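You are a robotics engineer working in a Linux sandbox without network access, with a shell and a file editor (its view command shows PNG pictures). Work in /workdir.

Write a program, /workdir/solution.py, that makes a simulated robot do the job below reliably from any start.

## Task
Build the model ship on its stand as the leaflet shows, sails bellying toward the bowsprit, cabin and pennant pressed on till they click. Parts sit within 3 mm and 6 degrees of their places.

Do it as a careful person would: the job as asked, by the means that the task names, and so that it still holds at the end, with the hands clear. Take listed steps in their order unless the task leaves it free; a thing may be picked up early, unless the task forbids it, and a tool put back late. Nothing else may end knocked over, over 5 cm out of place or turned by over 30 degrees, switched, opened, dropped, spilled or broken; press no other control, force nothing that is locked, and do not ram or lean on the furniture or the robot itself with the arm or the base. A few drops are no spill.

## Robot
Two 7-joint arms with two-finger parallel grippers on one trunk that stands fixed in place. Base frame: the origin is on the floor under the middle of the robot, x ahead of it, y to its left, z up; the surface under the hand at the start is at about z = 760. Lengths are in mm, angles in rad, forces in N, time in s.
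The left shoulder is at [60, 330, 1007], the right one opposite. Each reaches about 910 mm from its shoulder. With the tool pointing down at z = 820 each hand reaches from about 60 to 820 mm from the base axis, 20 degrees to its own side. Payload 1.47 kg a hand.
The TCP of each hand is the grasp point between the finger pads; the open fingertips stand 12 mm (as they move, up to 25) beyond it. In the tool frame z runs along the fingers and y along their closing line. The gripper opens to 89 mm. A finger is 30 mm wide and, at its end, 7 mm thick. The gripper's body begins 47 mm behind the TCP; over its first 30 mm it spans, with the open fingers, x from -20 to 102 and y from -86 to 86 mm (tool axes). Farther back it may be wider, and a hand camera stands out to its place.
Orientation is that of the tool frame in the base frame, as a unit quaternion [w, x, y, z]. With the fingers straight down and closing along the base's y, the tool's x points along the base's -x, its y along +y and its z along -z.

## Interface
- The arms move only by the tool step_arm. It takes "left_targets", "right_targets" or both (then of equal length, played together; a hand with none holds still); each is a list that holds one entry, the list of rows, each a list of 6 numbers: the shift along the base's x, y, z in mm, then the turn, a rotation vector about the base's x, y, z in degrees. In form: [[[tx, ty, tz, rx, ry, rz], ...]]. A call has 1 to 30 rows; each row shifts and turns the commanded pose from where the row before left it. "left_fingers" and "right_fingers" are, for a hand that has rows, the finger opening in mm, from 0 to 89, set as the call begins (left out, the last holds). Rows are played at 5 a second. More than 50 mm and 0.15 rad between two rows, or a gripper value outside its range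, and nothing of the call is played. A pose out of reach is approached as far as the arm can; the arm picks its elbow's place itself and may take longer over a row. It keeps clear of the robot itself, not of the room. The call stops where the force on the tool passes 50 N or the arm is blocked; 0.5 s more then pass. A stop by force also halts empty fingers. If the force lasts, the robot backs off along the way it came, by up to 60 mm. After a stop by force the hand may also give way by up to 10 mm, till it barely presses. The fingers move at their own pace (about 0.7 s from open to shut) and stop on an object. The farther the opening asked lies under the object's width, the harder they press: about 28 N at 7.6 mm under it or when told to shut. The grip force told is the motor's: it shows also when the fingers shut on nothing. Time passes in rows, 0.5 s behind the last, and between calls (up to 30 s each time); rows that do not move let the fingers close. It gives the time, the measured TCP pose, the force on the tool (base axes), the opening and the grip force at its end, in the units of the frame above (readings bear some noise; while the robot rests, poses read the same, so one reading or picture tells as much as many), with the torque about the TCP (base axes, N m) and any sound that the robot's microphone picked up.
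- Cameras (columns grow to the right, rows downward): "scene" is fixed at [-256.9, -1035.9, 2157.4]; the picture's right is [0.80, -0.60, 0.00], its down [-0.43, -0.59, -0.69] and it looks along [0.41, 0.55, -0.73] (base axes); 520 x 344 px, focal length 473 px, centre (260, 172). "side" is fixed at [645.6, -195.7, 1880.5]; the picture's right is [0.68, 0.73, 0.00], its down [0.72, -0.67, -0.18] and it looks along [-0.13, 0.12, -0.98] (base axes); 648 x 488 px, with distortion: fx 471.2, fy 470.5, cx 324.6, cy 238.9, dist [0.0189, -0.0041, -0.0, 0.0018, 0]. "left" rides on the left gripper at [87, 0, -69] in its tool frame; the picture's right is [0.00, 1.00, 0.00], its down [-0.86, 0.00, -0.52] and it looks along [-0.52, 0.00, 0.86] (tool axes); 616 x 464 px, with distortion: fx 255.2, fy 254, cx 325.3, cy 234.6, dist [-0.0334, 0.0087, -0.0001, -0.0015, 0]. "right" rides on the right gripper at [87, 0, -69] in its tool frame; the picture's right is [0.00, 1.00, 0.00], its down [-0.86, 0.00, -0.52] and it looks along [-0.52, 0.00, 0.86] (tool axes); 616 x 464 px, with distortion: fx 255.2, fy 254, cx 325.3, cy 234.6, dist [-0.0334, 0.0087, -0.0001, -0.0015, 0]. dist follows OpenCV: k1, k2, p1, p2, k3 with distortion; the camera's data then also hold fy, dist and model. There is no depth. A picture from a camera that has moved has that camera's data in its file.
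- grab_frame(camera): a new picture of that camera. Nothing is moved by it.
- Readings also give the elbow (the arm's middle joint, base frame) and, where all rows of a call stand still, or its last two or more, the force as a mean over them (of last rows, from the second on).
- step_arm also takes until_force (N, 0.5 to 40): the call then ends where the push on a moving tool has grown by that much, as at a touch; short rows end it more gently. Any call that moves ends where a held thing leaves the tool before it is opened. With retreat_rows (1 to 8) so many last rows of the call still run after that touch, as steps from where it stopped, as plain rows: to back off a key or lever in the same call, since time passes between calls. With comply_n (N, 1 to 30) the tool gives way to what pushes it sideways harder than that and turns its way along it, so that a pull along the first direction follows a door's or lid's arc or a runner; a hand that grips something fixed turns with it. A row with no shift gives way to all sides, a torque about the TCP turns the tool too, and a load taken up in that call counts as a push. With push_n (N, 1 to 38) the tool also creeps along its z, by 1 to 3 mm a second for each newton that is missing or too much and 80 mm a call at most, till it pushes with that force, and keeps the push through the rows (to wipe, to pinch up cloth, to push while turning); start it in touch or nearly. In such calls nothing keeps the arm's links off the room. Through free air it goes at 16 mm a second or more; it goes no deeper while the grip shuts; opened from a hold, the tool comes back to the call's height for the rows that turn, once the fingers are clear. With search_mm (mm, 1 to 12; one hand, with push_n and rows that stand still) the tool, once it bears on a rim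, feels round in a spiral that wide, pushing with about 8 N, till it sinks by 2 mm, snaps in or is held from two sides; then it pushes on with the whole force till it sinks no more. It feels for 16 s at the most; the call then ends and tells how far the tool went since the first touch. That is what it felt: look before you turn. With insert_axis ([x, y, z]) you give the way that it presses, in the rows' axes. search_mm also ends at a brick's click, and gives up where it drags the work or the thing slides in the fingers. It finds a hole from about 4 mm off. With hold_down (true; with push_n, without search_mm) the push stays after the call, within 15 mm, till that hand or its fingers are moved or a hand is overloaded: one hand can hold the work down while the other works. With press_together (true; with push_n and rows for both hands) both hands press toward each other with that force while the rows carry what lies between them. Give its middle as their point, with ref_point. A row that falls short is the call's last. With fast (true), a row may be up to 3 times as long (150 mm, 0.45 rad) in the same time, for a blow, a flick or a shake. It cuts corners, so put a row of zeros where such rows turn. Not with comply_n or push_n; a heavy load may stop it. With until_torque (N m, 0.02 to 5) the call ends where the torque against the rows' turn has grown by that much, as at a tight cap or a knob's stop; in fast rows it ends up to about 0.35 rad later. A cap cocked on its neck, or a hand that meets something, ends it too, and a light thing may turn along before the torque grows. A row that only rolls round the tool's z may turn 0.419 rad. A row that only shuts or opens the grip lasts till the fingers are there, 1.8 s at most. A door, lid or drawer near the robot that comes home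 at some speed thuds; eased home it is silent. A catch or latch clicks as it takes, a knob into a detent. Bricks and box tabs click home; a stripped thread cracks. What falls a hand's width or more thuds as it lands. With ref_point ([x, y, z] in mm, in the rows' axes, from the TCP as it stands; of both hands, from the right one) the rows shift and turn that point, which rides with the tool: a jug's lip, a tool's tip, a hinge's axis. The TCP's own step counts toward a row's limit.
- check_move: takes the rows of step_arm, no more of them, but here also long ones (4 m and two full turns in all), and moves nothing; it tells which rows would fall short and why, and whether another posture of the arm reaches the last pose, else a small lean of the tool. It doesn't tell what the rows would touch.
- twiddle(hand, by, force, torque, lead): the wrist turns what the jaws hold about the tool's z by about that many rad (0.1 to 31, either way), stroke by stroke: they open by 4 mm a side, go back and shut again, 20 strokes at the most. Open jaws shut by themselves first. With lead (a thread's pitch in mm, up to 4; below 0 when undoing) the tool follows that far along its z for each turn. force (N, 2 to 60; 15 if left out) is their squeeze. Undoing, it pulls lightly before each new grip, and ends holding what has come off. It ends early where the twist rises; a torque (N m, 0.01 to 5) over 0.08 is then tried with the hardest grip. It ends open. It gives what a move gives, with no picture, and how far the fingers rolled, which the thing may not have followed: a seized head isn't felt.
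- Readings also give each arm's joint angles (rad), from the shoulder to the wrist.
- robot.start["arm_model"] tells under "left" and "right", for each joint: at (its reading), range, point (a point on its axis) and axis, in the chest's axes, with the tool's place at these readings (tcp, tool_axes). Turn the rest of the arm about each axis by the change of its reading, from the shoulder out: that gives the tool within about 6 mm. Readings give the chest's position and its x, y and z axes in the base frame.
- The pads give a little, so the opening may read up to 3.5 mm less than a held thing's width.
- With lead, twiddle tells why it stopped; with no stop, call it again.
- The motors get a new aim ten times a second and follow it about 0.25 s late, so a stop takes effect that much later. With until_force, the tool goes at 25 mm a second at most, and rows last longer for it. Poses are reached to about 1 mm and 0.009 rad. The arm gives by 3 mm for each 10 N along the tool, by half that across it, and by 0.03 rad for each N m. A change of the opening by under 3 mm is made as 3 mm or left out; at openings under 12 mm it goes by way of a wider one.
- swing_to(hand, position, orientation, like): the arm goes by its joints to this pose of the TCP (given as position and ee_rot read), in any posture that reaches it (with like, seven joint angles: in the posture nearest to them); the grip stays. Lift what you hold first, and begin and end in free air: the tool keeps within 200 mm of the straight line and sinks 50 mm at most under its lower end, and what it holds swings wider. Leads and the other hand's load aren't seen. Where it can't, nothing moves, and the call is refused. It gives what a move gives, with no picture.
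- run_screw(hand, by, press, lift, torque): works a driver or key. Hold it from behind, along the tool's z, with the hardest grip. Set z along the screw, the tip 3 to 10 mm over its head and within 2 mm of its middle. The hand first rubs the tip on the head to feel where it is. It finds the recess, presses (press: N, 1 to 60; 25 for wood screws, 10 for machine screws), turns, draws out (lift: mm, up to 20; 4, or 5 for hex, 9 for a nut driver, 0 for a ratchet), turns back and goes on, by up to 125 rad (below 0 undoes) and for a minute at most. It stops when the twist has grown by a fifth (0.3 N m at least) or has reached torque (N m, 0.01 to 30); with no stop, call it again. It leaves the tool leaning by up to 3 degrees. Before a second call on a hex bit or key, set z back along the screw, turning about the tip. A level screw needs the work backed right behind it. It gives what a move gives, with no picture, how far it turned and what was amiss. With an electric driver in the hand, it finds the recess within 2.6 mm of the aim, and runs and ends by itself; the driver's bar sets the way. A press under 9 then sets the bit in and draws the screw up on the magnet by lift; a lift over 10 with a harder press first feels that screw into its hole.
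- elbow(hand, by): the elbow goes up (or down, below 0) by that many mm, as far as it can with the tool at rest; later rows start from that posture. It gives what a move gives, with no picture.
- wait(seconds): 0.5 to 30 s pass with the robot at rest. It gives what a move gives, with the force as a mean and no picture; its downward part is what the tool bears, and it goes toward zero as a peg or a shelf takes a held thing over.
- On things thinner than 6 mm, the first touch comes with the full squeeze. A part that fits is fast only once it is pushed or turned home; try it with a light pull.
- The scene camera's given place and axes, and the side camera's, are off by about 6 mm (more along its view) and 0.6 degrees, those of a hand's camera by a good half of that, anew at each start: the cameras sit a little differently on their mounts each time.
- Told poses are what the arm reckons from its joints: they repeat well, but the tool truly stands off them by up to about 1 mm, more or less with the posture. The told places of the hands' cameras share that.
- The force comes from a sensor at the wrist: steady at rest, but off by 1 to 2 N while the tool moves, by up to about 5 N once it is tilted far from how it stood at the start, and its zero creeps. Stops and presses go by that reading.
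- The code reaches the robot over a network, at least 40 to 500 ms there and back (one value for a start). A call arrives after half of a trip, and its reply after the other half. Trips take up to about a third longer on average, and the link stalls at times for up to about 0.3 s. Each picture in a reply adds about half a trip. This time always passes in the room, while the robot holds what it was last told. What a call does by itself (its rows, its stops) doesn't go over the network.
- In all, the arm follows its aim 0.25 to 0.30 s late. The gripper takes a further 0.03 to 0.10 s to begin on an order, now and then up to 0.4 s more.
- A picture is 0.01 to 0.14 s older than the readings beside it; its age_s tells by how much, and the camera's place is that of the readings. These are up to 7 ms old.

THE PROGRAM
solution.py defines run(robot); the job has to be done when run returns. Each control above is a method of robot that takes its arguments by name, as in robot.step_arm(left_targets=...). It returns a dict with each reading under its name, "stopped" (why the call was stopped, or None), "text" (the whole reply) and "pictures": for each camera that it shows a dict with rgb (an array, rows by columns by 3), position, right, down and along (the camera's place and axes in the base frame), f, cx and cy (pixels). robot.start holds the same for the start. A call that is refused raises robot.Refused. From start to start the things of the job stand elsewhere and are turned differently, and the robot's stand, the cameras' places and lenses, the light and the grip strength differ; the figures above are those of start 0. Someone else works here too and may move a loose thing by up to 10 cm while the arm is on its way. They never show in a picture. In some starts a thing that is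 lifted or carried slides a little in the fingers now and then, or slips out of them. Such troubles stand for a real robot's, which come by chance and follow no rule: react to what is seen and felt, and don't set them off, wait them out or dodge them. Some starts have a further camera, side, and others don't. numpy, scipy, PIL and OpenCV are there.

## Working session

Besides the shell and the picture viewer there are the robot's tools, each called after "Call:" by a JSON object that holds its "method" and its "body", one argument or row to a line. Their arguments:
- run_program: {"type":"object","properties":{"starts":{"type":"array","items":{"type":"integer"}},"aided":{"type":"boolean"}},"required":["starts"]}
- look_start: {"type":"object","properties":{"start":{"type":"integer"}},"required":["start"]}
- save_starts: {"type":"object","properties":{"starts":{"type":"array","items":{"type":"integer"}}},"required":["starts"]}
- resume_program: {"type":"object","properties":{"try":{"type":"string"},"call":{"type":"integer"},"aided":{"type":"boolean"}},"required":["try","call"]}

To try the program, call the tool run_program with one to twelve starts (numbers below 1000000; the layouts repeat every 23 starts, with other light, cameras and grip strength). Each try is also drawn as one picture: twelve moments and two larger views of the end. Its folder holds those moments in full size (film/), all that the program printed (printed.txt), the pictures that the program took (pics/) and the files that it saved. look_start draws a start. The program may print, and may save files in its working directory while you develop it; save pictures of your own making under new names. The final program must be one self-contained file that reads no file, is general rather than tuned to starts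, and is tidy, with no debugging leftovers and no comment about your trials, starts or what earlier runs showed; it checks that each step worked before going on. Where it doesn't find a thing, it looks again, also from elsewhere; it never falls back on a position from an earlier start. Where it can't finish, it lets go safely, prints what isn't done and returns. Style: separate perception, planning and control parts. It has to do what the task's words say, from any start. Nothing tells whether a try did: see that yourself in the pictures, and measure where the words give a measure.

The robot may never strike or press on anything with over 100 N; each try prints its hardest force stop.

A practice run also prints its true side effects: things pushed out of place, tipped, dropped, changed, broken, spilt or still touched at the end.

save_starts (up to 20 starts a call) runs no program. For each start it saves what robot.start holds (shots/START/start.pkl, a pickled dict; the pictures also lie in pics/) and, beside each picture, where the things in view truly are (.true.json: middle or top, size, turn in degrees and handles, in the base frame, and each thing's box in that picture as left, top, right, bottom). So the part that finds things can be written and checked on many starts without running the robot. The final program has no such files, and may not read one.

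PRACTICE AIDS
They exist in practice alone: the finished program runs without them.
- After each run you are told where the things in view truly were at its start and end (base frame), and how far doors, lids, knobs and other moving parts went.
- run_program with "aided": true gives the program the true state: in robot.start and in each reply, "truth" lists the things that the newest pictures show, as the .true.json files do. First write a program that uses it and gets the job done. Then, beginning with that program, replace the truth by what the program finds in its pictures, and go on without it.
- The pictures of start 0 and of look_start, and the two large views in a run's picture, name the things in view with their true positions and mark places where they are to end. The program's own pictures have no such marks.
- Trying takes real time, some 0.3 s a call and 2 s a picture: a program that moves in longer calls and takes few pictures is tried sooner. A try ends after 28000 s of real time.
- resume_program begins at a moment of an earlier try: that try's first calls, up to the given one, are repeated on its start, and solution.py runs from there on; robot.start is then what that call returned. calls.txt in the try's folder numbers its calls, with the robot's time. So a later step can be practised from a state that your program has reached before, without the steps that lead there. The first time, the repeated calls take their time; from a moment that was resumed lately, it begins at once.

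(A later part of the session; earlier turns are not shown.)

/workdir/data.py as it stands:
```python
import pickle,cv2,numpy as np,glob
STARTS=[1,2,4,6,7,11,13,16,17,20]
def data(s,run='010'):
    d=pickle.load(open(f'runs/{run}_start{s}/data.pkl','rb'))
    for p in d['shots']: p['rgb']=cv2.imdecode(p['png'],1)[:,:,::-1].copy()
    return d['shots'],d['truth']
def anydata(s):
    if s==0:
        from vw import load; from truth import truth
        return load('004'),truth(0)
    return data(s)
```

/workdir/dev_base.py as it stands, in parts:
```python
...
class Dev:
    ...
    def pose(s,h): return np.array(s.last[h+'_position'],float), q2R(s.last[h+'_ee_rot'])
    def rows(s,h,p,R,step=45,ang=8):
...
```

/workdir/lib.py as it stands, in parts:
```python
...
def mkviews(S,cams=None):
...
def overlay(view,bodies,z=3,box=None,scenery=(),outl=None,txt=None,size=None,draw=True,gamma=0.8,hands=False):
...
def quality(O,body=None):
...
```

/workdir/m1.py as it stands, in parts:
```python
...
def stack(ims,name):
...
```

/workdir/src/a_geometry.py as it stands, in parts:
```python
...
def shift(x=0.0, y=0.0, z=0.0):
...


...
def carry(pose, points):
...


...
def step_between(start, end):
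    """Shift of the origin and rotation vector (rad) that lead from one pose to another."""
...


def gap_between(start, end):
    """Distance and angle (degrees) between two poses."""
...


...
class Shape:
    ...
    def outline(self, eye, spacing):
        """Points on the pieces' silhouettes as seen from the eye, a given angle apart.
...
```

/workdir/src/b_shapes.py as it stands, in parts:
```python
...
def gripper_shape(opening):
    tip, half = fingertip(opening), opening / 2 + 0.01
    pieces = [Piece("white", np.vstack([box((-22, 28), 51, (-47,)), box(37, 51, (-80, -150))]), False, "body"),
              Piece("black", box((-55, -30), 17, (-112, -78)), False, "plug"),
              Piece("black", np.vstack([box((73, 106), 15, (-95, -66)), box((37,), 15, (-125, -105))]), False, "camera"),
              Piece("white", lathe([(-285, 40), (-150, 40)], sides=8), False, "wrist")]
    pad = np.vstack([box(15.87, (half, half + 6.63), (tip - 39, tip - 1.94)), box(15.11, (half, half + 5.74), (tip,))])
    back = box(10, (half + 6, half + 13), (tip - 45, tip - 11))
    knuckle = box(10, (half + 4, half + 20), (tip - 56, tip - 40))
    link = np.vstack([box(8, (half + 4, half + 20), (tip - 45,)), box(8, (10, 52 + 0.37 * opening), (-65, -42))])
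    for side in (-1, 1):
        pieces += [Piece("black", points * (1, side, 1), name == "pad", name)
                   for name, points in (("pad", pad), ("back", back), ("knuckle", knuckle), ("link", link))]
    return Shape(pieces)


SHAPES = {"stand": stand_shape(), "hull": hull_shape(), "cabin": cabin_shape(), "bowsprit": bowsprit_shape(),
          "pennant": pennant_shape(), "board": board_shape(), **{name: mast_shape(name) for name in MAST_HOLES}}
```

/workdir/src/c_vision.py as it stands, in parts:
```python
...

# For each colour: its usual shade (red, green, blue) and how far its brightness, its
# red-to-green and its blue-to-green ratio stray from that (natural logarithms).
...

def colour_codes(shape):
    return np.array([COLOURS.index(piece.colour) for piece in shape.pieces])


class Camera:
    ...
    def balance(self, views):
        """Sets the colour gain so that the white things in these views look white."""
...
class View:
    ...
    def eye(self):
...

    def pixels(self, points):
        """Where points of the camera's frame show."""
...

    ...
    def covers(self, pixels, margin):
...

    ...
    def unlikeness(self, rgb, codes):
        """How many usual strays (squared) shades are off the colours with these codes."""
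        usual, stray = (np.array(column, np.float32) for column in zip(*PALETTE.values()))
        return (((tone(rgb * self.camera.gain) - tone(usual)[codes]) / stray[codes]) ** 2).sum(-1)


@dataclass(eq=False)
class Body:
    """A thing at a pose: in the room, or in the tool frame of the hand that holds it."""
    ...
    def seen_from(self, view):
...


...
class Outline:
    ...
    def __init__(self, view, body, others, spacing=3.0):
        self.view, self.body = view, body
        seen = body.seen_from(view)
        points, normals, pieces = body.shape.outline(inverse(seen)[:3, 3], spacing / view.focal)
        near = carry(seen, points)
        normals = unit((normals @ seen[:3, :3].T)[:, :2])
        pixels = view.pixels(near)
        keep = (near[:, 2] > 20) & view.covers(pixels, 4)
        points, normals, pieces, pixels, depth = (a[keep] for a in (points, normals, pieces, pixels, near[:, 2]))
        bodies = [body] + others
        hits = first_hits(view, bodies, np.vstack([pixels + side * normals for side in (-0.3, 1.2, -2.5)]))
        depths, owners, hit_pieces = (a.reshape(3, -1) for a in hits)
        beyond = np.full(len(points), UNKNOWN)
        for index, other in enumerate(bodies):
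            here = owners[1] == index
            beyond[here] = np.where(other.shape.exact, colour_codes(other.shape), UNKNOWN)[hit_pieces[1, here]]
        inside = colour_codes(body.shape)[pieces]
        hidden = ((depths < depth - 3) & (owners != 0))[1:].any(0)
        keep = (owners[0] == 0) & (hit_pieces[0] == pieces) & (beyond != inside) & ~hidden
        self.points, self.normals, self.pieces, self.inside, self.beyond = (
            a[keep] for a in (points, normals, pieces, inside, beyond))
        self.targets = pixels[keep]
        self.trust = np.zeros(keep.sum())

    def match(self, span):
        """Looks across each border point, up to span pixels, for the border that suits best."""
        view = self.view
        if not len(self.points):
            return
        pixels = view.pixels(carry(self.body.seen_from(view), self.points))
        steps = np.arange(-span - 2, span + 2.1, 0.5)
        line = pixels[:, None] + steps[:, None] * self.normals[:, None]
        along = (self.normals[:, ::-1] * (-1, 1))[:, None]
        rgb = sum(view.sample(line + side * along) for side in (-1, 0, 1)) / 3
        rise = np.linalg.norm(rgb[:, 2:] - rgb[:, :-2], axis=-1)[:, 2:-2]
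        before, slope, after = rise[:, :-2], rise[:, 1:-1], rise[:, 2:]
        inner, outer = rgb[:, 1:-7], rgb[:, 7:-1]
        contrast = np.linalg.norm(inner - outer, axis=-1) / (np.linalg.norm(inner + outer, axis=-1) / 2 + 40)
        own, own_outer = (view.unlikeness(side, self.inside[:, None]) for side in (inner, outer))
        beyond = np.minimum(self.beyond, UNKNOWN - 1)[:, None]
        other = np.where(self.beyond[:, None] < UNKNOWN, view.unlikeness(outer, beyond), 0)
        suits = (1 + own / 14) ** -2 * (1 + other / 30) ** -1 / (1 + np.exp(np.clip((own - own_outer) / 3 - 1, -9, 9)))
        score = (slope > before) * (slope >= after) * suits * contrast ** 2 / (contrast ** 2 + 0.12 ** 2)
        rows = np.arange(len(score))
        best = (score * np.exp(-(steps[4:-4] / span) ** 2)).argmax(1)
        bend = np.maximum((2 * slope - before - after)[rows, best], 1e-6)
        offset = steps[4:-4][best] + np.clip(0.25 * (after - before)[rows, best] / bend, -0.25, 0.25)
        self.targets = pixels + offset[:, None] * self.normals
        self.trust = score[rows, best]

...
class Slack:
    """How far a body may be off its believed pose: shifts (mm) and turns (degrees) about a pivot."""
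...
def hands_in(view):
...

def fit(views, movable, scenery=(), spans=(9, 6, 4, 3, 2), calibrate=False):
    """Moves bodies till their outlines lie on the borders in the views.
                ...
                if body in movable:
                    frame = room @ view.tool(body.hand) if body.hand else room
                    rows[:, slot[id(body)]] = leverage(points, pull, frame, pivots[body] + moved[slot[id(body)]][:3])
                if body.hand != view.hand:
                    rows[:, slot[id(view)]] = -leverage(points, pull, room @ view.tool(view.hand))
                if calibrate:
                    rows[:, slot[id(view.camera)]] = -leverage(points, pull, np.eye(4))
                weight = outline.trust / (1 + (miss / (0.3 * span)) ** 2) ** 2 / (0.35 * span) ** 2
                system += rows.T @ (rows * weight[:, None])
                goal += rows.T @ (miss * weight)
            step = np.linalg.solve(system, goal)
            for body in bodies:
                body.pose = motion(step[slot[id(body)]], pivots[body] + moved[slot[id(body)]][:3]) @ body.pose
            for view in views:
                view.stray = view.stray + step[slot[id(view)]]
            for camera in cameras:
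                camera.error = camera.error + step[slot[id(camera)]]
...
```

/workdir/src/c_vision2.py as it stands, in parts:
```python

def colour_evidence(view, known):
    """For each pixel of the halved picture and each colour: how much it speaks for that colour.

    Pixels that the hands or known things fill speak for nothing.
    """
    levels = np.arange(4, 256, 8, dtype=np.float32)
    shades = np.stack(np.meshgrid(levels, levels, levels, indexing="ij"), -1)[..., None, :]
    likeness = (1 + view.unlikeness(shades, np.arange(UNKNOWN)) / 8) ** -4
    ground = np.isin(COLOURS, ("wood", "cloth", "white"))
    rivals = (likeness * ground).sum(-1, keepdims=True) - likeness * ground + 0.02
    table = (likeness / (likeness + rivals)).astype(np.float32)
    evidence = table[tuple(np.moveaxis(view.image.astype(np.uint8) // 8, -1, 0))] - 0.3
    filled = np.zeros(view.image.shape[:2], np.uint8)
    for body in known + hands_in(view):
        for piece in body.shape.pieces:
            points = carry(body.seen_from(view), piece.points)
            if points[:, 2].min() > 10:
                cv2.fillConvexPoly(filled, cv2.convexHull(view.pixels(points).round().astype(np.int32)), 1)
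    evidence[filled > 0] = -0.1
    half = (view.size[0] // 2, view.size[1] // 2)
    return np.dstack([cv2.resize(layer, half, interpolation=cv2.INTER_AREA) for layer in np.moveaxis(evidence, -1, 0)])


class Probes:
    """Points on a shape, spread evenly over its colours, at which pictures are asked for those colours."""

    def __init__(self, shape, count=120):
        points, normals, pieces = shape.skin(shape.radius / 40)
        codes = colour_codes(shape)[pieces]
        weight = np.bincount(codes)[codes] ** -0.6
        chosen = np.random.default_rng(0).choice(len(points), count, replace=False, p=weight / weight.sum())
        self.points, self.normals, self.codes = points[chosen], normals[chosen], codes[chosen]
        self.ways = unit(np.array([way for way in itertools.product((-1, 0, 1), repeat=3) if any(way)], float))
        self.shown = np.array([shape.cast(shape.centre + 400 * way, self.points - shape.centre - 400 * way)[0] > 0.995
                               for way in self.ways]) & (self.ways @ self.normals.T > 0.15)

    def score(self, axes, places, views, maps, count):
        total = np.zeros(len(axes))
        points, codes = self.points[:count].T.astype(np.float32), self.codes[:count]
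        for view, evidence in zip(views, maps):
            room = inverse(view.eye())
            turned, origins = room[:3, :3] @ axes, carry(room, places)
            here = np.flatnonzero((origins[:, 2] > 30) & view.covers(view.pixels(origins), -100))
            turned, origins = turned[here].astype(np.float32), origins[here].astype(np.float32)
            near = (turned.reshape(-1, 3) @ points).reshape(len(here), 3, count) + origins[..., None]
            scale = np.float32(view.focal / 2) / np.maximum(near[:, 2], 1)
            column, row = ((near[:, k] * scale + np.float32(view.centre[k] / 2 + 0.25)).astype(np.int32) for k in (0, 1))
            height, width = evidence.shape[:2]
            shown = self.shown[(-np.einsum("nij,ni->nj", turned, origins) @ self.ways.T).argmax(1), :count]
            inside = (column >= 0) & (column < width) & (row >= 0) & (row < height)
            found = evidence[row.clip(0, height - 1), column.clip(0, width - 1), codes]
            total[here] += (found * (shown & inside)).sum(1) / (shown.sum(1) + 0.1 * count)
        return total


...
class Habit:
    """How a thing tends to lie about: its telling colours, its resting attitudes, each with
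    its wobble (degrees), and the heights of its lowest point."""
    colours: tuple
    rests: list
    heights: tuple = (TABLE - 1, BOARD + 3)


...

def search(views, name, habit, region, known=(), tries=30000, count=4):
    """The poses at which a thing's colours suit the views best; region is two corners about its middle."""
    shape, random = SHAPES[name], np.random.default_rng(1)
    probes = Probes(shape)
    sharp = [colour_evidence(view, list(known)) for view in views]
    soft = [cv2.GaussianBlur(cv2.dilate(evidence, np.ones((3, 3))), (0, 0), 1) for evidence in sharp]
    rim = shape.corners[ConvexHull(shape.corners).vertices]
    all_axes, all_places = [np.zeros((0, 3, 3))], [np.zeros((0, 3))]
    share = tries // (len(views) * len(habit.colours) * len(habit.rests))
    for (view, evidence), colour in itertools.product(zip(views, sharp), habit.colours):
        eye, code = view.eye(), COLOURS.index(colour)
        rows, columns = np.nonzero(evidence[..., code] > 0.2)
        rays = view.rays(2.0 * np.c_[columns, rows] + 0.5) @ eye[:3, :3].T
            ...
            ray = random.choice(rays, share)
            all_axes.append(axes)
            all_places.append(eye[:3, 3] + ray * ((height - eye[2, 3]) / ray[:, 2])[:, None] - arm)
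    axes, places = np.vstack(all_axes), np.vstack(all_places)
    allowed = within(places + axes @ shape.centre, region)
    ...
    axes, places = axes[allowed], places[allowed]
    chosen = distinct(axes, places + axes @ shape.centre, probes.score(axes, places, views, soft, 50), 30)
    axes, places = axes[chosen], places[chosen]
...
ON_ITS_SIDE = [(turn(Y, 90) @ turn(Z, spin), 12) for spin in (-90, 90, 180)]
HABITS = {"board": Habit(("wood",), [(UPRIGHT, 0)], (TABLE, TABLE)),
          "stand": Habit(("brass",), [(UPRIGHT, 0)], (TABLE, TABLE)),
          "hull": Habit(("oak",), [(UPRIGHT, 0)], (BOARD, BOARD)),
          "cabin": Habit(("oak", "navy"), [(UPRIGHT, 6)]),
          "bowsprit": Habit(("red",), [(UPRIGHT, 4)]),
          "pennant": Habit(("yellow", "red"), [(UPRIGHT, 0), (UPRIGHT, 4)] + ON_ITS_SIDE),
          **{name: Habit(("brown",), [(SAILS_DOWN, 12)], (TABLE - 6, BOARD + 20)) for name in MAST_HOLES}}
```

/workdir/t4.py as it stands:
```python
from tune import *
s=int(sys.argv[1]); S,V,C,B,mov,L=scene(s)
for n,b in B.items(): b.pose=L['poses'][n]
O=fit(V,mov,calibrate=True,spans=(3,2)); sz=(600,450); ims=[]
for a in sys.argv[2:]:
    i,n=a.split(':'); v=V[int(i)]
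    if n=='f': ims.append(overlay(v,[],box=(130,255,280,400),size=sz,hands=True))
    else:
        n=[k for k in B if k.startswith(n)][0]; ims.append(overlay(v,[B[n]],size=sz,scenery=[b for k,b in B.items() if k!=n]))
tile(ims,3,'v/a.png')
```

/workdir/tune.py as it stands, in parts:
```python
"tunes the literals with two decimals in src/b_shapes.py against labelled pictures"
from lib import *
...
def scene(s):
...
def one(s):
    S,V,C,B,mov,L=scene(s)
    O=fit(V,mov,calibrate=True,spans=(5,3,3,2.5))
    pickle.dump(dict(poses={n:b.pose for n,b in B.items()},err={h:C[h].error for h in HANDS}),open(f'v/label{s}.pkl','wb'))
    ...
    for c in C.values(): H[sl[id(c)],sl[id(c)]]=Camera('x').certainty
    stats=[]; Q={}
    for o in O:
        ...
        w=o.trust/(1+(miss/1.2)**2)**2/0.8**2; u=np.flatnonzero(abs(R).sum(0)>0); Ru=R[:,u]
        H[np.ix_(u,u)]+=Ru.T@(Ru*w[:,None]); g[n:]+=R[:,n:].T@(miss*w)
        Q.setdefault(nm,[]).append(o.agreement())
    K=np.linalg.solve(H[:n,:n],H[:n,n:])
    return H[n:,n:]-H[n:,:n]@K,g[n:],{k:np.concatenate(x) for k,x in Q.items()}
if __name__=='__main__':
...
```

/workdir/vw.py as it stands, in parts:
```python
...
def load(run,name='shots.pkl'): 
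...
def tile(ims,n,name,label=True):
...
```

```bash
cd /workdir && python3 - <<'EOF'
s=open('src/c_vision.py').read()
a=s.index('# For each colour: its'); b=s.index('def colour_codes')
s=s[:a]+'''# For each colour: a dim and a bright shade of it, and how far its two colour ratios stray.
PALETTE = {"white": ((156, 153, 151), (235, 238, 240), (0.08, 0.10)),
           "wood": ((131, 107, 72), (206, 186, 141), (0.07, 0.08)),
           "cloth": ((9, 39, 89), (18, 73, 153), (0.15, 0.09)),
           "oak": ((120, 80, 35), (200, 155, 80), (0.08, 0.11)),
           "brown": ((46, 24, 15), (101, 68, 55), (0.12, 0.15)),
           "red": ((130, 22, 16), (214, 54, 49), (0.21, 0.12)),
           "navy": ((14, 12, 20), (42, 46, 84), (0.11, 0.19)),
           "black": ((5, 2, 1), (38, 36, 35), (0.15, 0.10)),
           "yellow": ((118, 76, 13), (221, 184, 49), (0.10, 0.25)),
           "brass": ((94, 55, 5), (173, 132, 35), (0.10, 0.22)),
           "cream": ((115, 97, 70), (215, 205, 178), (0.08, 0.11))}
COLOURS = list(PALETTE)
UNKNOWN = len(COLOURS)


def tone(rgb):
    """Brightness and two colour ratios, as logarithms, with the camera's soft highlights undone."""
    rgb = np.minimum(np.asarray(rgb, np.float32), 255)
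    red, green, blue = np.moveaxis(np.log((rgb + 12) / np.sqrt(275 - rgb)), -1, 0)
    return np.stack([(red + green + blue) / 3, red - green, blue - green], -1)


DIM, BRIGHT = (tone([entry[k] for entry in PALETTE.values()]) for k in (0, 1))
RATIO_STRAY = np.array([entry[2] for entry in PALETTE.values()], np.float32)


'''+s[b:]
a=s.index('        usual, stray = (np.array(column'); b=s.index('@dataclass(eq=False)')
s=s[:a]+'''        off, half = tone(rgb * self.camera.gain) - (DIM + BRIGHT)[codes] / 2, (BRIGHT - DIM)[codes] / 2
        level = off[..., :1] / half[..., :1]
        ratios = (off - level.clip(-1.5, 1.5) * half)[..., 1:] / RATIO_STRAY[codes]
        return level[..., 0] ** 2 + (ratios ** 2).sum(-1)


'''+s[b:]
s=s.replace('''        beyond = np.full(len(points), UNKNOWN)
        for index, other in enumerate(bodies):
            here = owners[1] == index
            beyond[here] = np.where(other.shape.exact, colour_codes(other.shape), UNKNOWN)[hit_pieces[1, here]]
''','''        beyond, exact = np.full(len(points), UNKNOWN), np.zeros(len(points), bool)
        for index, other in enumerate(bodies):
            here = owners[1] == index
            beyond[here] = colour_codes(other.shape)[hit_pieces[1, here]]
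            exact[here] = other.shape.exact[hit_pieces[1, here]]
''').replace("a[keep] for a in (points, normals, pieces, inside, beyond))","a[keep] for a in (points, normals, pieces, inside, np.where(exact, beyond, UNKNOWN)))")
s=s.replace("suits = (1 + own / 14) ** -2 * (1 + other / 30) ** -1 /","suits = (1 + own / 25) ** -2 * (1 + other / 40) ** -1 /")
open('src/c_vision.py','w').write(s)
s=open('src/b_shapes.py').read()
a=s.index('    pad = np.vstack'); b=s.index('    knuckle = ')
s=s[:a]+'''    pad = np.vstack([box(15.00, (half, half + 7.00), (tip - 39, tip - 2)), box(14.00, (half, half + 6.50), (tip,))])
    back = box(10.00, (half + 6, half + 12.00), (tip - 45, tip - 11.00))
'''+s[b:]
s=s.replace('name == "pad", name','name in ("pad", "back"), name').replace('- 28.10','- 27.50')
open('src/b_shapes.py','w').write(s)
EOF
export OMP_NUM_THREADS=1 OPENBLAS_NUM_THREADS=1; cp src/b_shapes.py v/b_shapes0.py; time (for i in 1 2 3 4; do python3 tune.py; grep -E "^    (pad|back) =|tip, half|return np.sqrt" src/b_shapes.py | grep -oE "[0-9]+\.[0-9]{2}" | tr '\n' ' '; echo; done); python3 t4.py 0 4:f 5:f 30:f
```

```text
{'stand': 0.73, 'hull': 0.79, 'cabin': 0.68, 'bowsp': 0.64, 'penna': 0.62, 'board': 0.79, 'tall ': 0.73, 'middl': 0.77, 'short': 0.78, 'grip': 0.63} step 0.33 max 1.34
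26.99 1.35 15.07 7.91 15.13 7.57 9.88 12.96 10.37 
{'stand': 0.73, 'hull': 0.78, 'cabin': 0.68, 'bowsp': 0.65, 'penna': 0.62, 'board': 0.8, 'tall ': 0.74, 'middl': 0.77, 'short': 0.78, 'grip': 0.63} step 0.30 max 1.50
28.49 0.01 13.57 9.22 14.68 7.94 9.88 12.96 10.37 
{'stand': 0.73, 'hull': 0.78, 'cabin': 0.68, 'bowsp': 0.64, 'penna': 0.62, 'board': 0.79, 'tall ': 0.75, 'middl': 0.78, 'short': 0.78, 'grip': 0.62} step 0.13 max 0.76
27.73 0.42 14.00 8.88 14.75 8.01 9.88 12.96 10.37 
{'stand': 0.73, 'hull': 0.78, 'cabin': 0.68, 'bowsp': 0.65, 'penna': 0.62, 'board': 0.8, 'tall ': 0.76, 'middl': 0.78, 'short': 0.78, 'grip': 0.64} step 0.10 max 0.54
28.08 0.21 13.72 9.02 14.73 8.06 9.88 12.96 10.37 
real	1m37.874s
user	3m7.152s
sys	0m0.758s
```

View /workdir/v/a.png

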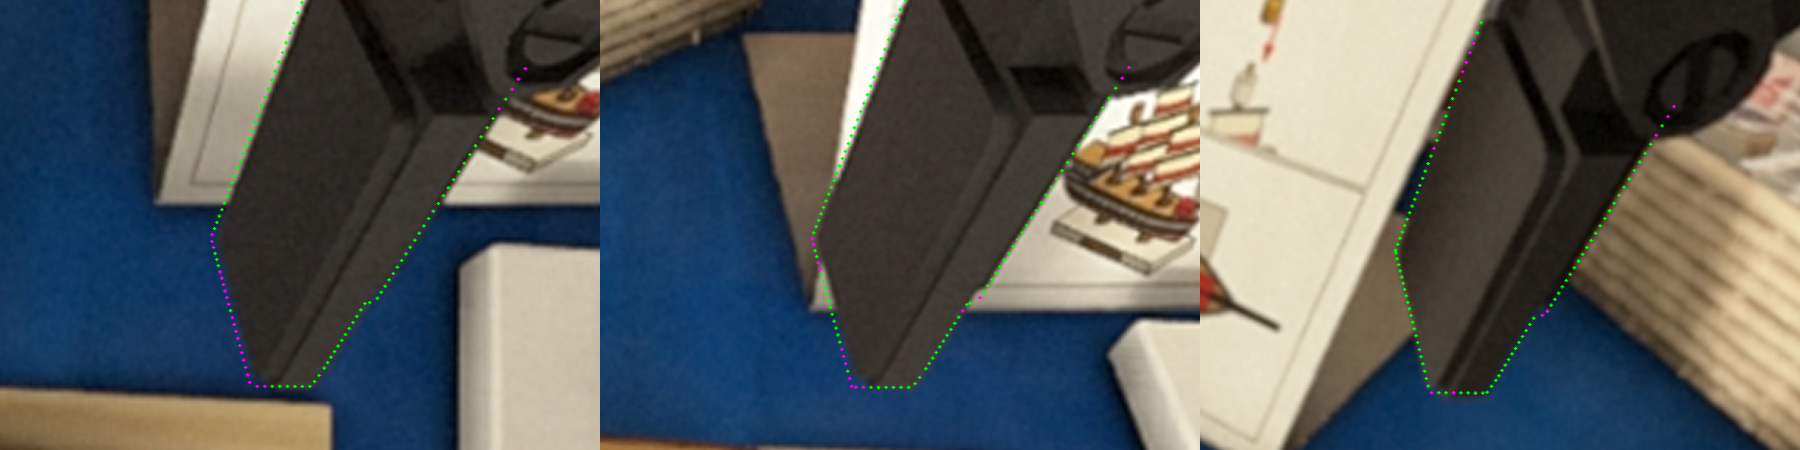

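```bash
cd /workdir && python3 - <<'EOF'
s=open('tune.py').read()
s=s.replace("'0.37',","'0.37 *',")
s=s.replace("    O=fit(V,mov,calibrate=True,spans=(5,3,3,2.5))","    P0={b:b.pose.copy() for b in mov}\n    O=fit(V,mov,calibrate=True,spans=(5,3,3,2.5))")
s=s.replace("    stats=[]; Q={}","""    x=np.zeros(n+m); Q={}
    for b in mov: x[sl[id(b)]]=step_between(P0[b]@shift(*b.shape.centre),b.pose@shift(*b.shape.centre))
    for v in V: x[sl[id(v)]]=v.stray
    for c in C.values(): x[sl[id(c)]]=c.error
    g=-H@x""")
s=s.replace("g[n:]+=R[:,n:].T@(miss*w)","g+=R.T@(miss*w)").replace("H[n:,:n]@K,g[n:],","H[n:,:n]@K,g[n:]-K.T@g[:n],")
open('tune.py','w').write(s)
import re
s=open('src/b_shapes.py').read()
a=s.index('    pad = np.vstack'); b=s.index('    back = ')
s=s[:a]+'''    pad = np.vstack([box(15, (half + 1.5, half + 7.00), (tip - 39, tip)), box(14.00, (half,), (tip - 38, tip - 1.00))])
'''+s[b:]
s=re.sub(r'opening / 2 \+ \d\.\d\d','opening / 2',s); s=re.sub(r'\*\* 2\) - 2\d\.\d\d','** 2) - 27.30',s)
open('src/b_shapes.py','w').write(s)
EOF
export OMP_NUM_THREADS=1 OPENBLAS_NUM_THREADS=1; time (for i in 1 2 3 4 5; do python3 tune.py; grep -E "^    (pad|back) =|tip, half|return np.sqrt" src/b_shapes.py | grep -oE "[0-9]+\.[0-9]{2}" | tr '\n' ' '; echo; done); diff v/b_shapes0.py src/b_shapes.py | grep '^>' | cut -c1-130
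```

```text
{'stand': 0.73, 'hull': 0.78, 'cabin': 0.68, 'bowsp': 0.65, 'penna': 0.62, 'board': 0.8, 'tall ': 0.76, 'middl': 0.77, 'short': 0.78, 'grip': 0.59} step 0.13 max 0.58
27.77 7.25 13.90 0.84 9.57 13.14 9.93 
{'stand': 0.74, 'hull': 0.78, 'cabin': 0.68, 'bowsp': 0.65, 'penna': 0.62, 'board': 0.8, 'tall ': 0.76, 'middl': 0.77, 'short': 0.78, 'grip': 0.61} step 0.09 max 0.35
27.98 7.49 13.89 0.69 9.26 13.32 9.58 
{'stand': 0.74, 'hull': 0.77, 'cabin': 0.68, 'bowsp': 0.66, 'penna': 0.62, 'board': 0.8, 'tall ': 0.76, 'middl': 0.78, 'short': 0.79, 'grip': 0.63} step 0.08 max 0.37
28.08 7.68 13.88 0.59 9.00 13.49 9.33 
{'stand': 0.74, 'hull': 0.77, 'cabin': 0.68, 'bowsp': 0.66, 'penna': 0.62, 'board': 0.8, 'tall ': 0.76, 'middl': 0.78, 'short': 0.79, 'grip': 0.65} step 0.08 max 0.52
28.13 7.80 13.88 0.52 8.77 13.64 9.17 
{'stand': 0.74, 'hull': 0.77, 'cabin': 0.68, 'bowsp': 0.67, 'penna': 0.62, 'board': 0.8, 'tall ': 0.76, 'middl': 0.78, 'short': 0.79, 'grip': 0.65} step 0.07 max 0.42
28.18 7.87 13.90 0.46 8.50 13.81 9.00 
> KEEL = 35.14
> DECK = 44.68
> BRACE = -24.75
> STUDS = {"cabin": -94.30, "bowsprit": 91.68}
> MAST_HOLES = {"tall mast": 1.67, "middle mast": 50.63, "short mast": -47.28}
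> MAST_HEIGHTS = {"tall mast": 183.07, "middle mast": 148.10, "short mast": 113.17}
> SAILS = {"tall mast": [(73.80, 39.26, 39, 43), (115.46, 32.58, 79, 35), (156.97, 27.78, 119, 28)],
>          "middle mast": [(77.18, 38.85, 37, 40), (122.10, 32.83, 83, 33)],
>          "short mast": [(87.15, 37.49, 37, 38)]}
> DECK_LINE = np.array([(-125, 18.71), (-100, 22.42), (-70, 25.16), (-40, 26.30), (0, 26.57), (30, 26.36),
>                       (50, 25.24), (70, 22.46), (90, 17.32), (110, 8.71), (125, 0.51)])
>     slab = 18.68
>     pieces = [Piece("white", box(99.55, 41.95, (0, slab)), name="slab"),
>     for x, radius in ((-45.14, 2.85), (40.02, 4.33)):
>         foot, waist, flange, top = 10.58, (26.67, 5.57), 10.39, 48.31
>         for name, profile in (("foot", [(slab, foot), (22.38, foot), waist]),
>                               ("flange", [waist, (34.75, flange), (KEEL, flange)]),
>     deck = hull_ring(DECK, 0.89)
>     hole = 5.25
>     pieces += [Piece("navy", post(6.03, 0, 8.26, 1.99) + (STUDS["cabin"], 0, DECK), name="stud"),
>                Piece("red", post(4.03, 0, 9.60, 1.54) + (STUDS["bowsprit"], 0, DECK), name="stud")]
>     eaves, wall, pitch = 21.92, 20.79, 12.98
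>     pieces = [Piece("navy", box(21.67, wall, (0, eaves)), name="walls"),
>               Piece("oak", box(23.58, 22.40, (eaves, 26.04)), name="roof"),
>     window = box(4.40, wall + 0.2, (8.07, 17.71))
>     spar_end, head, stay_end = (59.58, 0, 29.74), (9.07, 0, 58.80), (58.93, 0, 30.79)
>     return Shape([Piece("red", box((-11, 16.46), 8.82, (0, 16.63)), name="block"),
>                   Piece("brown", rod((12, 0, 10.06), spar_end, 3.02, 1.69), name="spar"),
>                   Piece("brown", rod((6.81, 0, 16), head, 0.71), name="staff"),
>     cap, staff, neck = 7.40, 1.69, 18.17
>     return Shape([Piece("yellow", lathe([(0, cap), (13.39, cap), (neck, staff)]), name="cap"),
>                   Piece("yellow", lathe([(neck - 1, staff), (39.47, staff)], sides=10), name="staff"),
>                   Piece("red", sheet([(1, 0, 25.48), (1, 0, 39.09), (29.91, 0, 32.79)], 0.18), name="flag")])
>     top, knob, collar = MAST_HEIGHTS[name], 8.01, 12.06
>     knob_profile = [(top - 22.11, 4.00), (top - 17.93, knob), (top - 1, knob), (top, knob - 0.8)]
>     pieces = [Piece("oak", post(5.06, 0, -16.89, 2.19), name="peg"),
>               Piece("brown", lathe([(0, collar), (2.85, collar), (5.27, 5)]), name="collar"),
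>               Piece("brown", lathe([(5, 3.83), (top - 21, 3.16)]), name="shaft"),
>         pin, tip = 2.86, top + 9.92
>         middle, half = np.array([5.63, 0, sail[0]]), sail[1] * Y
>         pieces.append(Piece("brown", carry(braced, rod(middle - half, middle + half, 1.60)), name="yard"))
>     return Shape([Piece("wood", box(154.44, 119.15, (0, BOARD - TABLE)), name="board")])
>     return np.sqrt(52 ** 2 - ((opening - 21) / 2) ** 2) - 28.18
>     tip, half = fingertip(opening), opening / 2
>     pad = np.vstack([box(15, (half + 1.5, half + 7.87), (tip - 39, tip)), box(13.90, (half,), (tip - 38, tip - 0.46))])
>     back = box(8.50, (half + 6, half + 13.81), (tip - 45, tip - 9.00))
real	1m56.501s
user	3m43.495s
sys	0m0.849s
```

```bash
cd /workdir && python3 - <<'EOF'
s=open('src/b_shapes.py').read()
s=s.replace('- 28.18','- 27.3').replace('(tip - 39, tip)), box(13.90, (half,), (tip - 38, tip - 0.46))','(tip - 39, tip - 0.88)), box(13.90, (half,), (tip - 38, tip - 1.34))').replace('tip - 9.00','tip - 9.88')
open('src/b_shapes.py','w').write(s)
s=open('src/c_vision.py').read()
s=s.replace('''                system += rows.T''','''                if body not in movable:
                    weight /= len(views)
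                system += rows.T''')
open('src/c_vision.py','w').write(s)
EOF
cat > t3.py <<'EOF'
from lib import *
from data import *
import sys
from multiprocessing import Pool
region=((330,-750),(850,600))
def one(s):
    S,T=data(s); V,C=mkviews(S); L=pickle.load(open(f'v/label{s}.pkl','rb')); out=[]
    SV=[v for v,x in zip(V,S) if x['tag']=='survey']; known=[]
    for h in HANDS:
        vs=[v for v in SV if v.hand==h]; C[h].balance(vs); c0=C[h].certainty; fit(vs,{},spans=(16,12,9,6,4,3,2),calibrate=True)
        if len(sys.argv)>1: out.append('%s %s sd %s'%(h,(C[h].error-L['err'][h])*[1,1,1,100,100,100],np.sqrt(np.diag(np.linalg.inv(C[h].certainty)))*[1,1,1,100,100,100]))
    if len(sys.argv)>1: return out
    for n in('stand','hull','tall mast','middle mast','short mast','cabin','bowsprit','pennant'):
        c=search(SV,n,HABITS[n],region,known); res=[]
        for P,sc in c:
            b=Body(SHAPES[n],P); up=n in('stand','hull')
            vs=[v for v in SV if v.covers(v.pixels(carry(b.seen_from(v),b.shape.centre)),0)]
            O=fit(vs,{b:Slack((6,6,1 if up else 6),(0.2,0.2,6) if up else 10)},known,spans=(6,4,3,2))
            q=quality(O); res.append((q[0]*q[1]**0.3,b,sc,q))
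        res.sort(key=lambda r:-r[0]); known.append(Body(SHAPES[n],L['poses'][n]))
        def err(b):
            d,a=gap_between(b.pose@shift(*b.shape.centre),L['poses'][n]@shift(*b.shape.centre)); return d,min(a,180-a) if n=='cabin' else a
        d,a=err(res[0][1])
        if d>3 or a>5: out.append('%d %s '%(s,n[:6])+' | '.join('d%.0f/%.0f s%.2f q%.2f'%(*err(b),sc,q[0]) for _,b,sc,q in res))
    return out
if __name__=='__main__':
    for o in Pool(2).map(one,STARTS): 
        for l in o: print(l)
EOF
export OMP_NUM_THREADS=1 OPENBLAS_NUM_THREADS=1; python3 t3.py x | head -12; time python3 t3.py
```

```text
left [ 2.85 -5.55  1.7  -0.52 -0.38  0.21] sd [0.73 0.57 0.39 0.53 0.52 0.36]
right [-0.38  0.61 -1.13  0.23 -0.08 -0.66] sd [0.66 0.49 0.3  0.5  0.46 0.27]
left [-0.04  0.4  -0.93  0.77 -0.49  0.1 ] sd [0.62 0.46 0.25 0.47 0.44 0.24]
right [-0.49  0.29 -0.05  0.13  0.3   0.  ] sd [0.6  0.48 0.25 0.46 0.43 0.22]
left [-0.13  0.43  0.    0.33 -0.09 -0.36] sd [0.66 0.53 0.28 0.48 0.45 0.25]
right [-1.36 -0.35 -5.88  0.66 -1.01  0.  ] sd [0.72 0.57 0.44 0.53 0.51 0.39]
left [-0.26 -0.12 -0.02  0.02  0.45 -0.21] sd [0.64 0.51 0.25 0.48 0.46 0.22]
right [ 0.29  0.42 -0.36  0.4   0.03  0.14] sd [0.6  0.44 0.25 0.45 0.43 0.23]
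left [ 0.54  0.14 -0.24 -0.01 -0.41  0.03] sd [0.61 0.46 0.26 0.46 0.43 0.24]
right [ 4.05 -1.27 -9.41  0.29  0.3   0.11] sd [0.71 0.54 0.43 0.5  0.49 0.41]
left [-0.42 -0.15 -0.61 -0.04  0.04  0.01] sd [0.66 0.51 0.29 0.49 0.46 0.25]
right [-0.8   0.29 -0.39  0.2   0.24 -0.11] sd [0.64 0.5  0.28 0.48 0.45 0.24]
1 hull d4/0 s1.56 q0.71 | d38/180 s1.10 q0.48 | d12/1 s1.28 q0.44 | d46/3 s1.14 q0.33
1 middle d12/173 s0.96 q0.47 | d6/171 s0.89 q0.47 | d18/176 s0.82 q0.44 | d21/169 s0.81 q0.43
1 cabin d5/1 s2.30 q0.70 | d5/0 s2.20 q0.70 | d5/90 s2.09 q0.50 | d4/88 s2.04 q0.44
1 bowspr d4/1 s1.59 q0.67 | d14/26 s1.63 q0.37 | d5/18 s1.33 q0.36 | d50/178 s1.08 q0.29
1 pennan d4/1 s1.14 q0.70 | d26/170 s1.15 q0.34 | d14/157 s1.26 q0.31 | d19/103 s1.12 q0.24
2 tall m d408/31 s0.22 q0.26 | d63/62 s0.24 q0.20 | d771/106 s0.34 q0.08 | d792/114 s0.34 q0.07
2 middle d5/4 s1.19 q0.62 | d3/15 s0.88 q0.61 | d15/37 s0.68 q0.37 | d18/174 s0.58 q0.29
2 bowspr d317/34 s0.71 q0.29 | d5/9 s0.71 q0.35 | d317/48 s0.41 q0.27 | d316/36 s0.33 q0.21
2 pennan d478/164 s0.79 q0.30 | d441/102 s0.89 q0.28 | d466/162 s0.81 q0.24 | d434/175 s1.17 q0.18
4 tall m d8/1 s0.82 q0.74 | d11/28 s0.85 q0.70 | d182/71 s0.82 q0.49 | d177/65 s0.73 q0.45
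4 middle d4/4 s1.08 q0.62 | d15/2 s0.85 q0.59 | d29/95 s0.67 q0.29 | d11/33 s0.67 q0.25
4 short  d5/4 s1.34 q0.51 | d10/179 s0.48 q0.40 | d594/138 s0.46 q0.34 | d353/161 s0.55 q0.25
4 bowspr d5/2 s1.66 q0.61 | d4/4 s1.49 q0.53
4 pennan d3/37 s0.91 q0.50 | d8/130 s0.85 q0.41 | d18/135 s0.87 q0.18
6 short  d370/79 s0.75 q0.29 | d360/74 s0.76 q0.26 | d379/84 s0.70 q0.27 | d376/77 s0.59 q0.25
6 pennan d610/117 s1.39 q0.39 | d542/144 s1.58 q0.20 | d545/97 s1.80 q0.17 | d532/110 s1.70 q0.09
7 stand d6/0 s2.42 q0.71 | d6/180 s2.39 q0.63 | d217/169 s1.51 q0.34 | d308/85 s1.57 q0.23
7 tall m d11/1 s0.56 q0.87 | d18/17 s0.44 q0.59 | d354/58 s0.40 q0.25 | d883/54 s0.50 q0.14
7 middle d9/0 s0.44 q0.89 | d252/148 s0.45 q0.41 | d251/149 s0.41 q0.37 | d248/155 s0.49 q0.32
7 short  d8/5 s1.00 q0.73 | d369/126 s0.58 q0.30 | d384/136 s0.51 q0.26 | d21/44 s0.54 q0.22
7 bowspr d3/6 s0.66 q0.46 | d323/66 s0.51 q0.29 | d436/72 s0.26 q0.24 | d7/28 s0.69 q0.23
7 pennan d1/6 s0.93 q0.52 | d1/14 s1.24 q0.39 | d5/177 s0.88 q0.29 | d28/126 s0.83 q0.27
13 tall m d272/54 s0.39 q0.52 | d182/53 s0.40 q0.26 | d195/39 s0.39 q0.24 | d167/59 s0.36 q0.22
13 cabin d581/89 s1.76 q0.23 | d581/90 s2.00 q0.22 | d575/55 s1.82 q0.20 | d579/89 s1.92 q0.20
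13 pennan d418/127 s1.98 q0.20 | d420/140 s1.78 q0.18 | d411/119 s1.80 q0.15 | d386/141 s1.70 q0.14
16 tall m d225/138 s0.29 q0.20 | d223/136 s0.32 q0.20 | d200/125 s0.31 q0.15 | d128/51 s0.40 q0.14
16 middle d162/39 s0.53 q0.39 | d139/151 s0.50 q0.33 | d156/29 s0.53 q0.23 | d126/124 s0.44 q0.15
16 short  d4/28 s0.69 q0.63 | d6/7 s0.69 q0.41 | d5/178 s0.83 q0.42 | d26/50 s0.70 q0.22
16 cabin d622/59 s1.00 q0.17 | d601/36 s0.90 q0.16 | d608/90 s1.01 q0.15 | d611/47 s1.22 q0.14
16 pennan d528/102 s0.78 q0.13 | d529/155 s0.88 q0.13 | d515/157 s0.80 q0.10 | d490/139 s0.78 q0.09
17 stand d4/0 s3.03 q0.87 | d5/180 s2.46 q0.70 | d83/0 s1.48 q0.36 | d204/35 s1.42 q0.33
17 hull d5/0 s1.11 q0.80 | d5/0 s1.42 q0.79 | d9/0 s1.06 q0.54 | d7/0 s1.23 q0.55
17 tall m d386/176 s0.39 q0.30 | d395/157 s0.52 q0.28 | d371/179 s0.35 q0.27 | d732/104 s0.35 q0.10
17 cabin d5/1 s2.39 q0.73 | d5/3 s2.38 q0.73 | d5/0 s2.37 q0.72 | d5/89 s2.38 q0.47
17 bowspr d6/1 s0.81 q0.68 | d9/22 s1.09 q0.34 | d47/179 s0.63 q0.34 | d42/164 s0.63 q0.20
17 pennan d6/8 s1.39 q0.64 | d5/5 s1.20 q0.62 | d25/125 s1.34 q0.51 | d36/154 s1.38 q0.32
20 stand d402/113 s0.47 q0.13 | d399/120 s0.51 q0.12 | d421/107 s0.37 q0.12 | d413/113 s0.39 q0.11
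20 tall m d696/62 s0.51 q0.13 | d178/60 s0.48 q0.13 | d707/69 s0.52 q0.11 | d723/72 s0.50 q0.10
20 middle d671/111 s0.69 q0.23 | d683/112 s0.68 q0.22 | d695/114 s0.69 q0.22 | d673/115 s0.70 q0.20
20 short  d434/116 s0.88 q0.15 | d473/88 s0.83 q0.12 | d452/113 s0.86 q0.11 | d454/98 s0.84 q0.10
20 bowspr d9/21 s1.11 q0.30 | d16/34 s0.94 q0.24 | d16/42 s1.30 q0.17 | d36/110 s1.35 q0.11
20 pennan d22/179 s1.28 q0.52 | d5/36 s1.21 q0.37 | d17/133 s1.14 q0.31 | d24/116 s1.24 q0.30
real	0m43.158s
user	1m10.523s
sys	0m2.853s
```

```bash
cd /workdir && python3 - <<'EOF'
s=open('src/c_vision.py').read()
s+='''

def agreement(outlines):
    """The share of the outlines' points that the pictures bear out, and how many there are."""
    points = np.concatenate([outline.agreement() for outline in outlines] + [[]])
    return points.sum() / (len(points) + 5), len(points)


def calibrate_on_fingers(camera, views):
    """Finds how a camera sits on its hand from where its open fingers show."""
    unsure, trials = camera.certainty, []
    for start in itertools.product((-4, 0, 4), (-4, 0, 4), (-7, 0, 7)):
        camera.error, camera.certainty = np.r_[start, 0.0, 0.0, 0.0], unsure
        trials.append((agreement(fit(views[:2], {}, spans=(8, 5, 3), calibrate=True))[0], camera.error))
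    camera.error, camera.certainty = max(trials, key=lambda trial: trial[0])[1] * (1, 1, 1, 0, 0, 0), unsure
    fit(views, {}, spans=(5, 3, 2), calibrate=True)
'''
open('src/c_vision.py','w').write(s)
s=open('src/c_vision2.py').read()
s=s.replace('''def colour_evidence(view, known):
    """For each pixel of the halved picture and each colour: how much it speaks for that colour.

    Pixels that the hands or known things fill speak for nothing.
    """''','''def colour_evidence(view, known, patch):
    """For each pixel of the halved picture and each colour: how much it speaks for that colour.

    Colours count little where they spread much wider than patch (mm), and pixels that the
    hands or known things fill speak for nothing.
    """''')
a=s.index("    evidence = table["); b=s.index("class Probes")
s=s[:a]+'''    half = (view.size[0] // 2, view.size[1] // 2)
    shares = table[tuple(np.moveaxis(view.image.astype(np.uint8) // 8, -1, 0))]
    shares = shares.reshape(half[1], 2, half[0], 2, -1).mean((1, 3))
    width = int(2 * patch * view.focal / max(view.eye()[2, 3] - TABLE, 100)) | 1
    evidence = shares - np.maximum(cv2.blur(shares, (width, width)), 0.25)
    filled = np.zeros(half[::-1], np.uint8)
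    for body in known + hands_in(view):
        for piece in body.shape.pieces:
            points = carry(body.seen_from(view), piece.points)
            if points[:, 2].min() > 10:
                cv2.fillConvexPoly(filled, cv2.convexHull((view.pixels(points) / 2).astype(np.int32)), 1)
    evidence[filled > 0] = -0.05
    return evidence


'''+s[b:]
s=s.replace("total = np.zeros(len(axes))","total, seen = np.zeros(len(axes)), np.zeros(len(axes))")
s=s.replace('''            total[here] += (found * (shown & inside)).sum(1) / (shown.sum(1) + 0.1 * count)
        return total''','''            total[here] += (found * (shown & inside)).sum(1) / (shown.sum(1) + 0.1 * count)
            seen[here] += (shown & inside).sum(1) / (shown.sum(1) + 1)
        return total / (seen + 0.7)''')
s=s.replace('''    """How a thing tends to lie about: its telling colours, its resting attitudes, each with
    its wobble (degrees), and the heights of its lowest point."""
    colours: tuple
''','''    """How a thing tends to lie about: its telling colours, the size of their patches, its resting
    attitudes, each with its wobble (degrees), and the heights of its lowest point."""
    colours: tuple
    patch: float
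''').replace("colour_evidence(view, list(known))","colour_evidence(view, list(known), habit.patch)")
s=s.replace('Habit(("wood",), ','Habit(("wood",), 400, ').replace('Habit(("brass",), ','Habit(("brass",), 150, ').replace('Habit(("oak",), ','Habit(("oak",), 100, ').replace('Habit(("oak", "navy"), ','Habit(("oak", "navy"), 50, ').replace('Habit(("red",), ','Habit(("red",), 25, ').replace('Habit(("yellow", "red"), ','Habit(("yellow", "red"), 20, ').replace('Habit(("brown",), ','Habit(("brown",), 20, ')
s=s.replace("tries=30000, count=4","tries=120000, count=8").replace("soft, 50), 30)","soft, 50), 40)")
open('src/c_vision2.py','w').write(s)
s=open('t3.py').read()
s=s.replace("fit(vs,{},spans=(16,12,9,6,4,3,2),calibrate=True)","calibrate_on_fingers(C[h],vs)")
s=s.replace("if d>3 or a>5: out.append('%d %s '%(s,n[:6])+' | '.join('d%.0f/%.0f s%.2f q%.2f'%(*err(b),sc,q[0]) for _,b,sc,q in res))","""if d>5 or a>10:
            P=L['poses'][n]; b0=Body(SHAPES[n],P); st=Probes(SHAPES[n]).score(P[None,:3,:3],P[None,:3,3],SV,[colour_evidence(v,known[:-1],HABITS[n].patch) for v in SV],120)[0]
            out.append('%d %s true s%.2f q%.2f: '%(s,n[:6],st,quality(fit(SV,{b0:Slack(2,2)},known[:-1],spans=(3,2)))[0])+' | '.join('d%.0f/%.0f s%.2f q%.2f'%(*err(b),sc,q[0]) for _,b,sc,q in res[:3]))""")
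open('t3.py','w').write(s)
EOF
export OMP_NUM_THREADS=1 OPENBLAS_NUM_THREADS=1; python3 t3.py x | cut -d']' -f1 | paste - -; time python3 t3.py
```

```text
left [ 0.19 -0.5  -0.05 -0.44 -0.27  0.08	right [-1.32 -0.07  2.1   0.    0.06 -0.74
left [ 0.81  1.05  0.13  0.78 -0.57  0.1 	right [-0.49  0.45 -0.17  0.28  0.3  -0.01
left [ 0.01  0.59 -0.16  0.43 -0.15 -0.27	right [ 1.09  0.78 -0.32  0.83 -1.03 -0.01
left [-1.14  0.12  0.07  0.21  0.41 -0.34	right [ 0.27  0.4  -0.34  0.38  0.03  0.13
left [ 0.36  0.46 -0.76  0.01 -0.53 -0.38	right [-0.67  0.21 -0.34  0.34  0.53 -0.01
left [-0.49 -0.28 -0.55 -0.16  0.09 -0.01	right [-0.81  0.44 -0.58  0.32  0.31 -0.04
left [ 0.07  0.24  0.01  0.25 -0.04 -0.03	right [ 1.18 -0.69  0.33 -0.95 -0.93 -0.3 
left [-0.21 -0.69 -0.05 -0.52  0.15  0.07	right [-0.4   0.22 -0.37  0.2   0.29 -0.13
left [-0.48  0.34 -0.42  0.87 -0.52 -0.5 	right [-0.17  0.18 -0.17  0.89  0.12  0.04
left [-0.57  1.05 -0.46  0.67  0.17 -0.22	right [ 0.19  1.32 -1.34  0.68 -0.33 -0.03
1 pennan true s0.15 q0.63: d6/58 s0.18 q0.42 | d15/121 s0.20 q0.38 | d10/154 s0.21 q0.36
2 middle true s0.21 q0.83: d5/5 s0.25 q0.64 | d5/9 s0.17 q0.63 | d7/28 s0.17 q0.48
4 pennan true s0.13 q0.61: d2/17 s0.23 q0.59 | d5/52 s0.22 q0.52 | d11/81 s0.20 q0.44
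6 short  true s0.13 q0.81: d10/15 s0.12 q0.43 | d345/135 s0.11 q0.32 | d375/78 s0.13 q0.29
11 bowspr true s0.24 q0.72: d4/16 s0.27 q0.49
13 tall m true s-0.04 q0.46: d272/48 s0.08 q0.50 | d190/44 s0.07 q0.28 | d295/37 s0.06 q0.26
16 tall m true s0.01 q0.71: d244/147 s0.06 q0.20 | d242/145 s0.07 q0.20 | d940/155 s0.08 q0.10
16 pennan true s0.13 q0.50: d2/15 s0.19 q0.43 | d21/101 s0.21 q0.37 | d22/98 s0.19 q0.34
17 tall m true s0.01 q0.72: d395/162 s0.09 q0.31 | d394/169 s0.08 q0.30 | d390/164 s0.08 q0.26
20 stand true s0.01 q0.43: d417/148 s0.11 q0.17 | d402/121 s0.11 q0.12 | d418/142 s0.10 q0.12
20 tall m true s-0.08 q0.56: d722/76 s0.05 q0.13 | d816/136 s0.05 q0.12 | d841/141 s0.05 q0.10
20 short  true s-0.03 q0.57: d435/118 s0.07 q0.15 | d467/95 s0.07 q0.15 | d434/116 s0.07 q0.14
20 pennan true s0.16 q0.58: d21/180 s0.24 q0.51 | d3/25 s0.19 q0.42 | d12/176 s0.18 q0.37
real	1m40.391s
user	2m32.493s
sys	0m12.376s
```

```bash
cd /workdir && cat > t6.py <<'EOF'
from tune import *
ims=[]
for s,n,i in((20,'stand',12),(20,'tall mast',14),(17,'tall mast',14),(13,'tall mast',15)):
    S,V,C,B,mov,L=scene(s); v=V[i]; b=Body(SHAPES[n],L['poses'][n]); print(v.camera.gain)
    px=v.pixels(carry(b.seen_from(v),b.shape.centre)); box=(px[0]-100,px[1]-75,px[0]+100,px[1]+75)
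    ims.append(overlay(v,[b],box=box,z=2.2,draw=False,gamma=1))
    e=colour_evidence(v,[],HABITS[n].patch); k=lambda c:e[...,COLOURS.index(c)]
    im0=v.image; v.image=cv2.resize((np.dstack([k('red'),k('brass' if n=='stand' else 'brown'),k('white' if n=='stand' else 'cream')])+0.25).clip(0,1)*255,None,fx=2,fy=2,interpolation=0)
    ims.append(overlay(v,[b],box=box,z=2.2,draw=False,gamma=1))
tile(ims,4,'v/a.png')
EOF
python3 t6.py
```

```text
[0.93 1.   1.2 ]
[0.93 1.   1.2 ]
[0.97 1.   1.05]
[0.93 1.   1.13]
```

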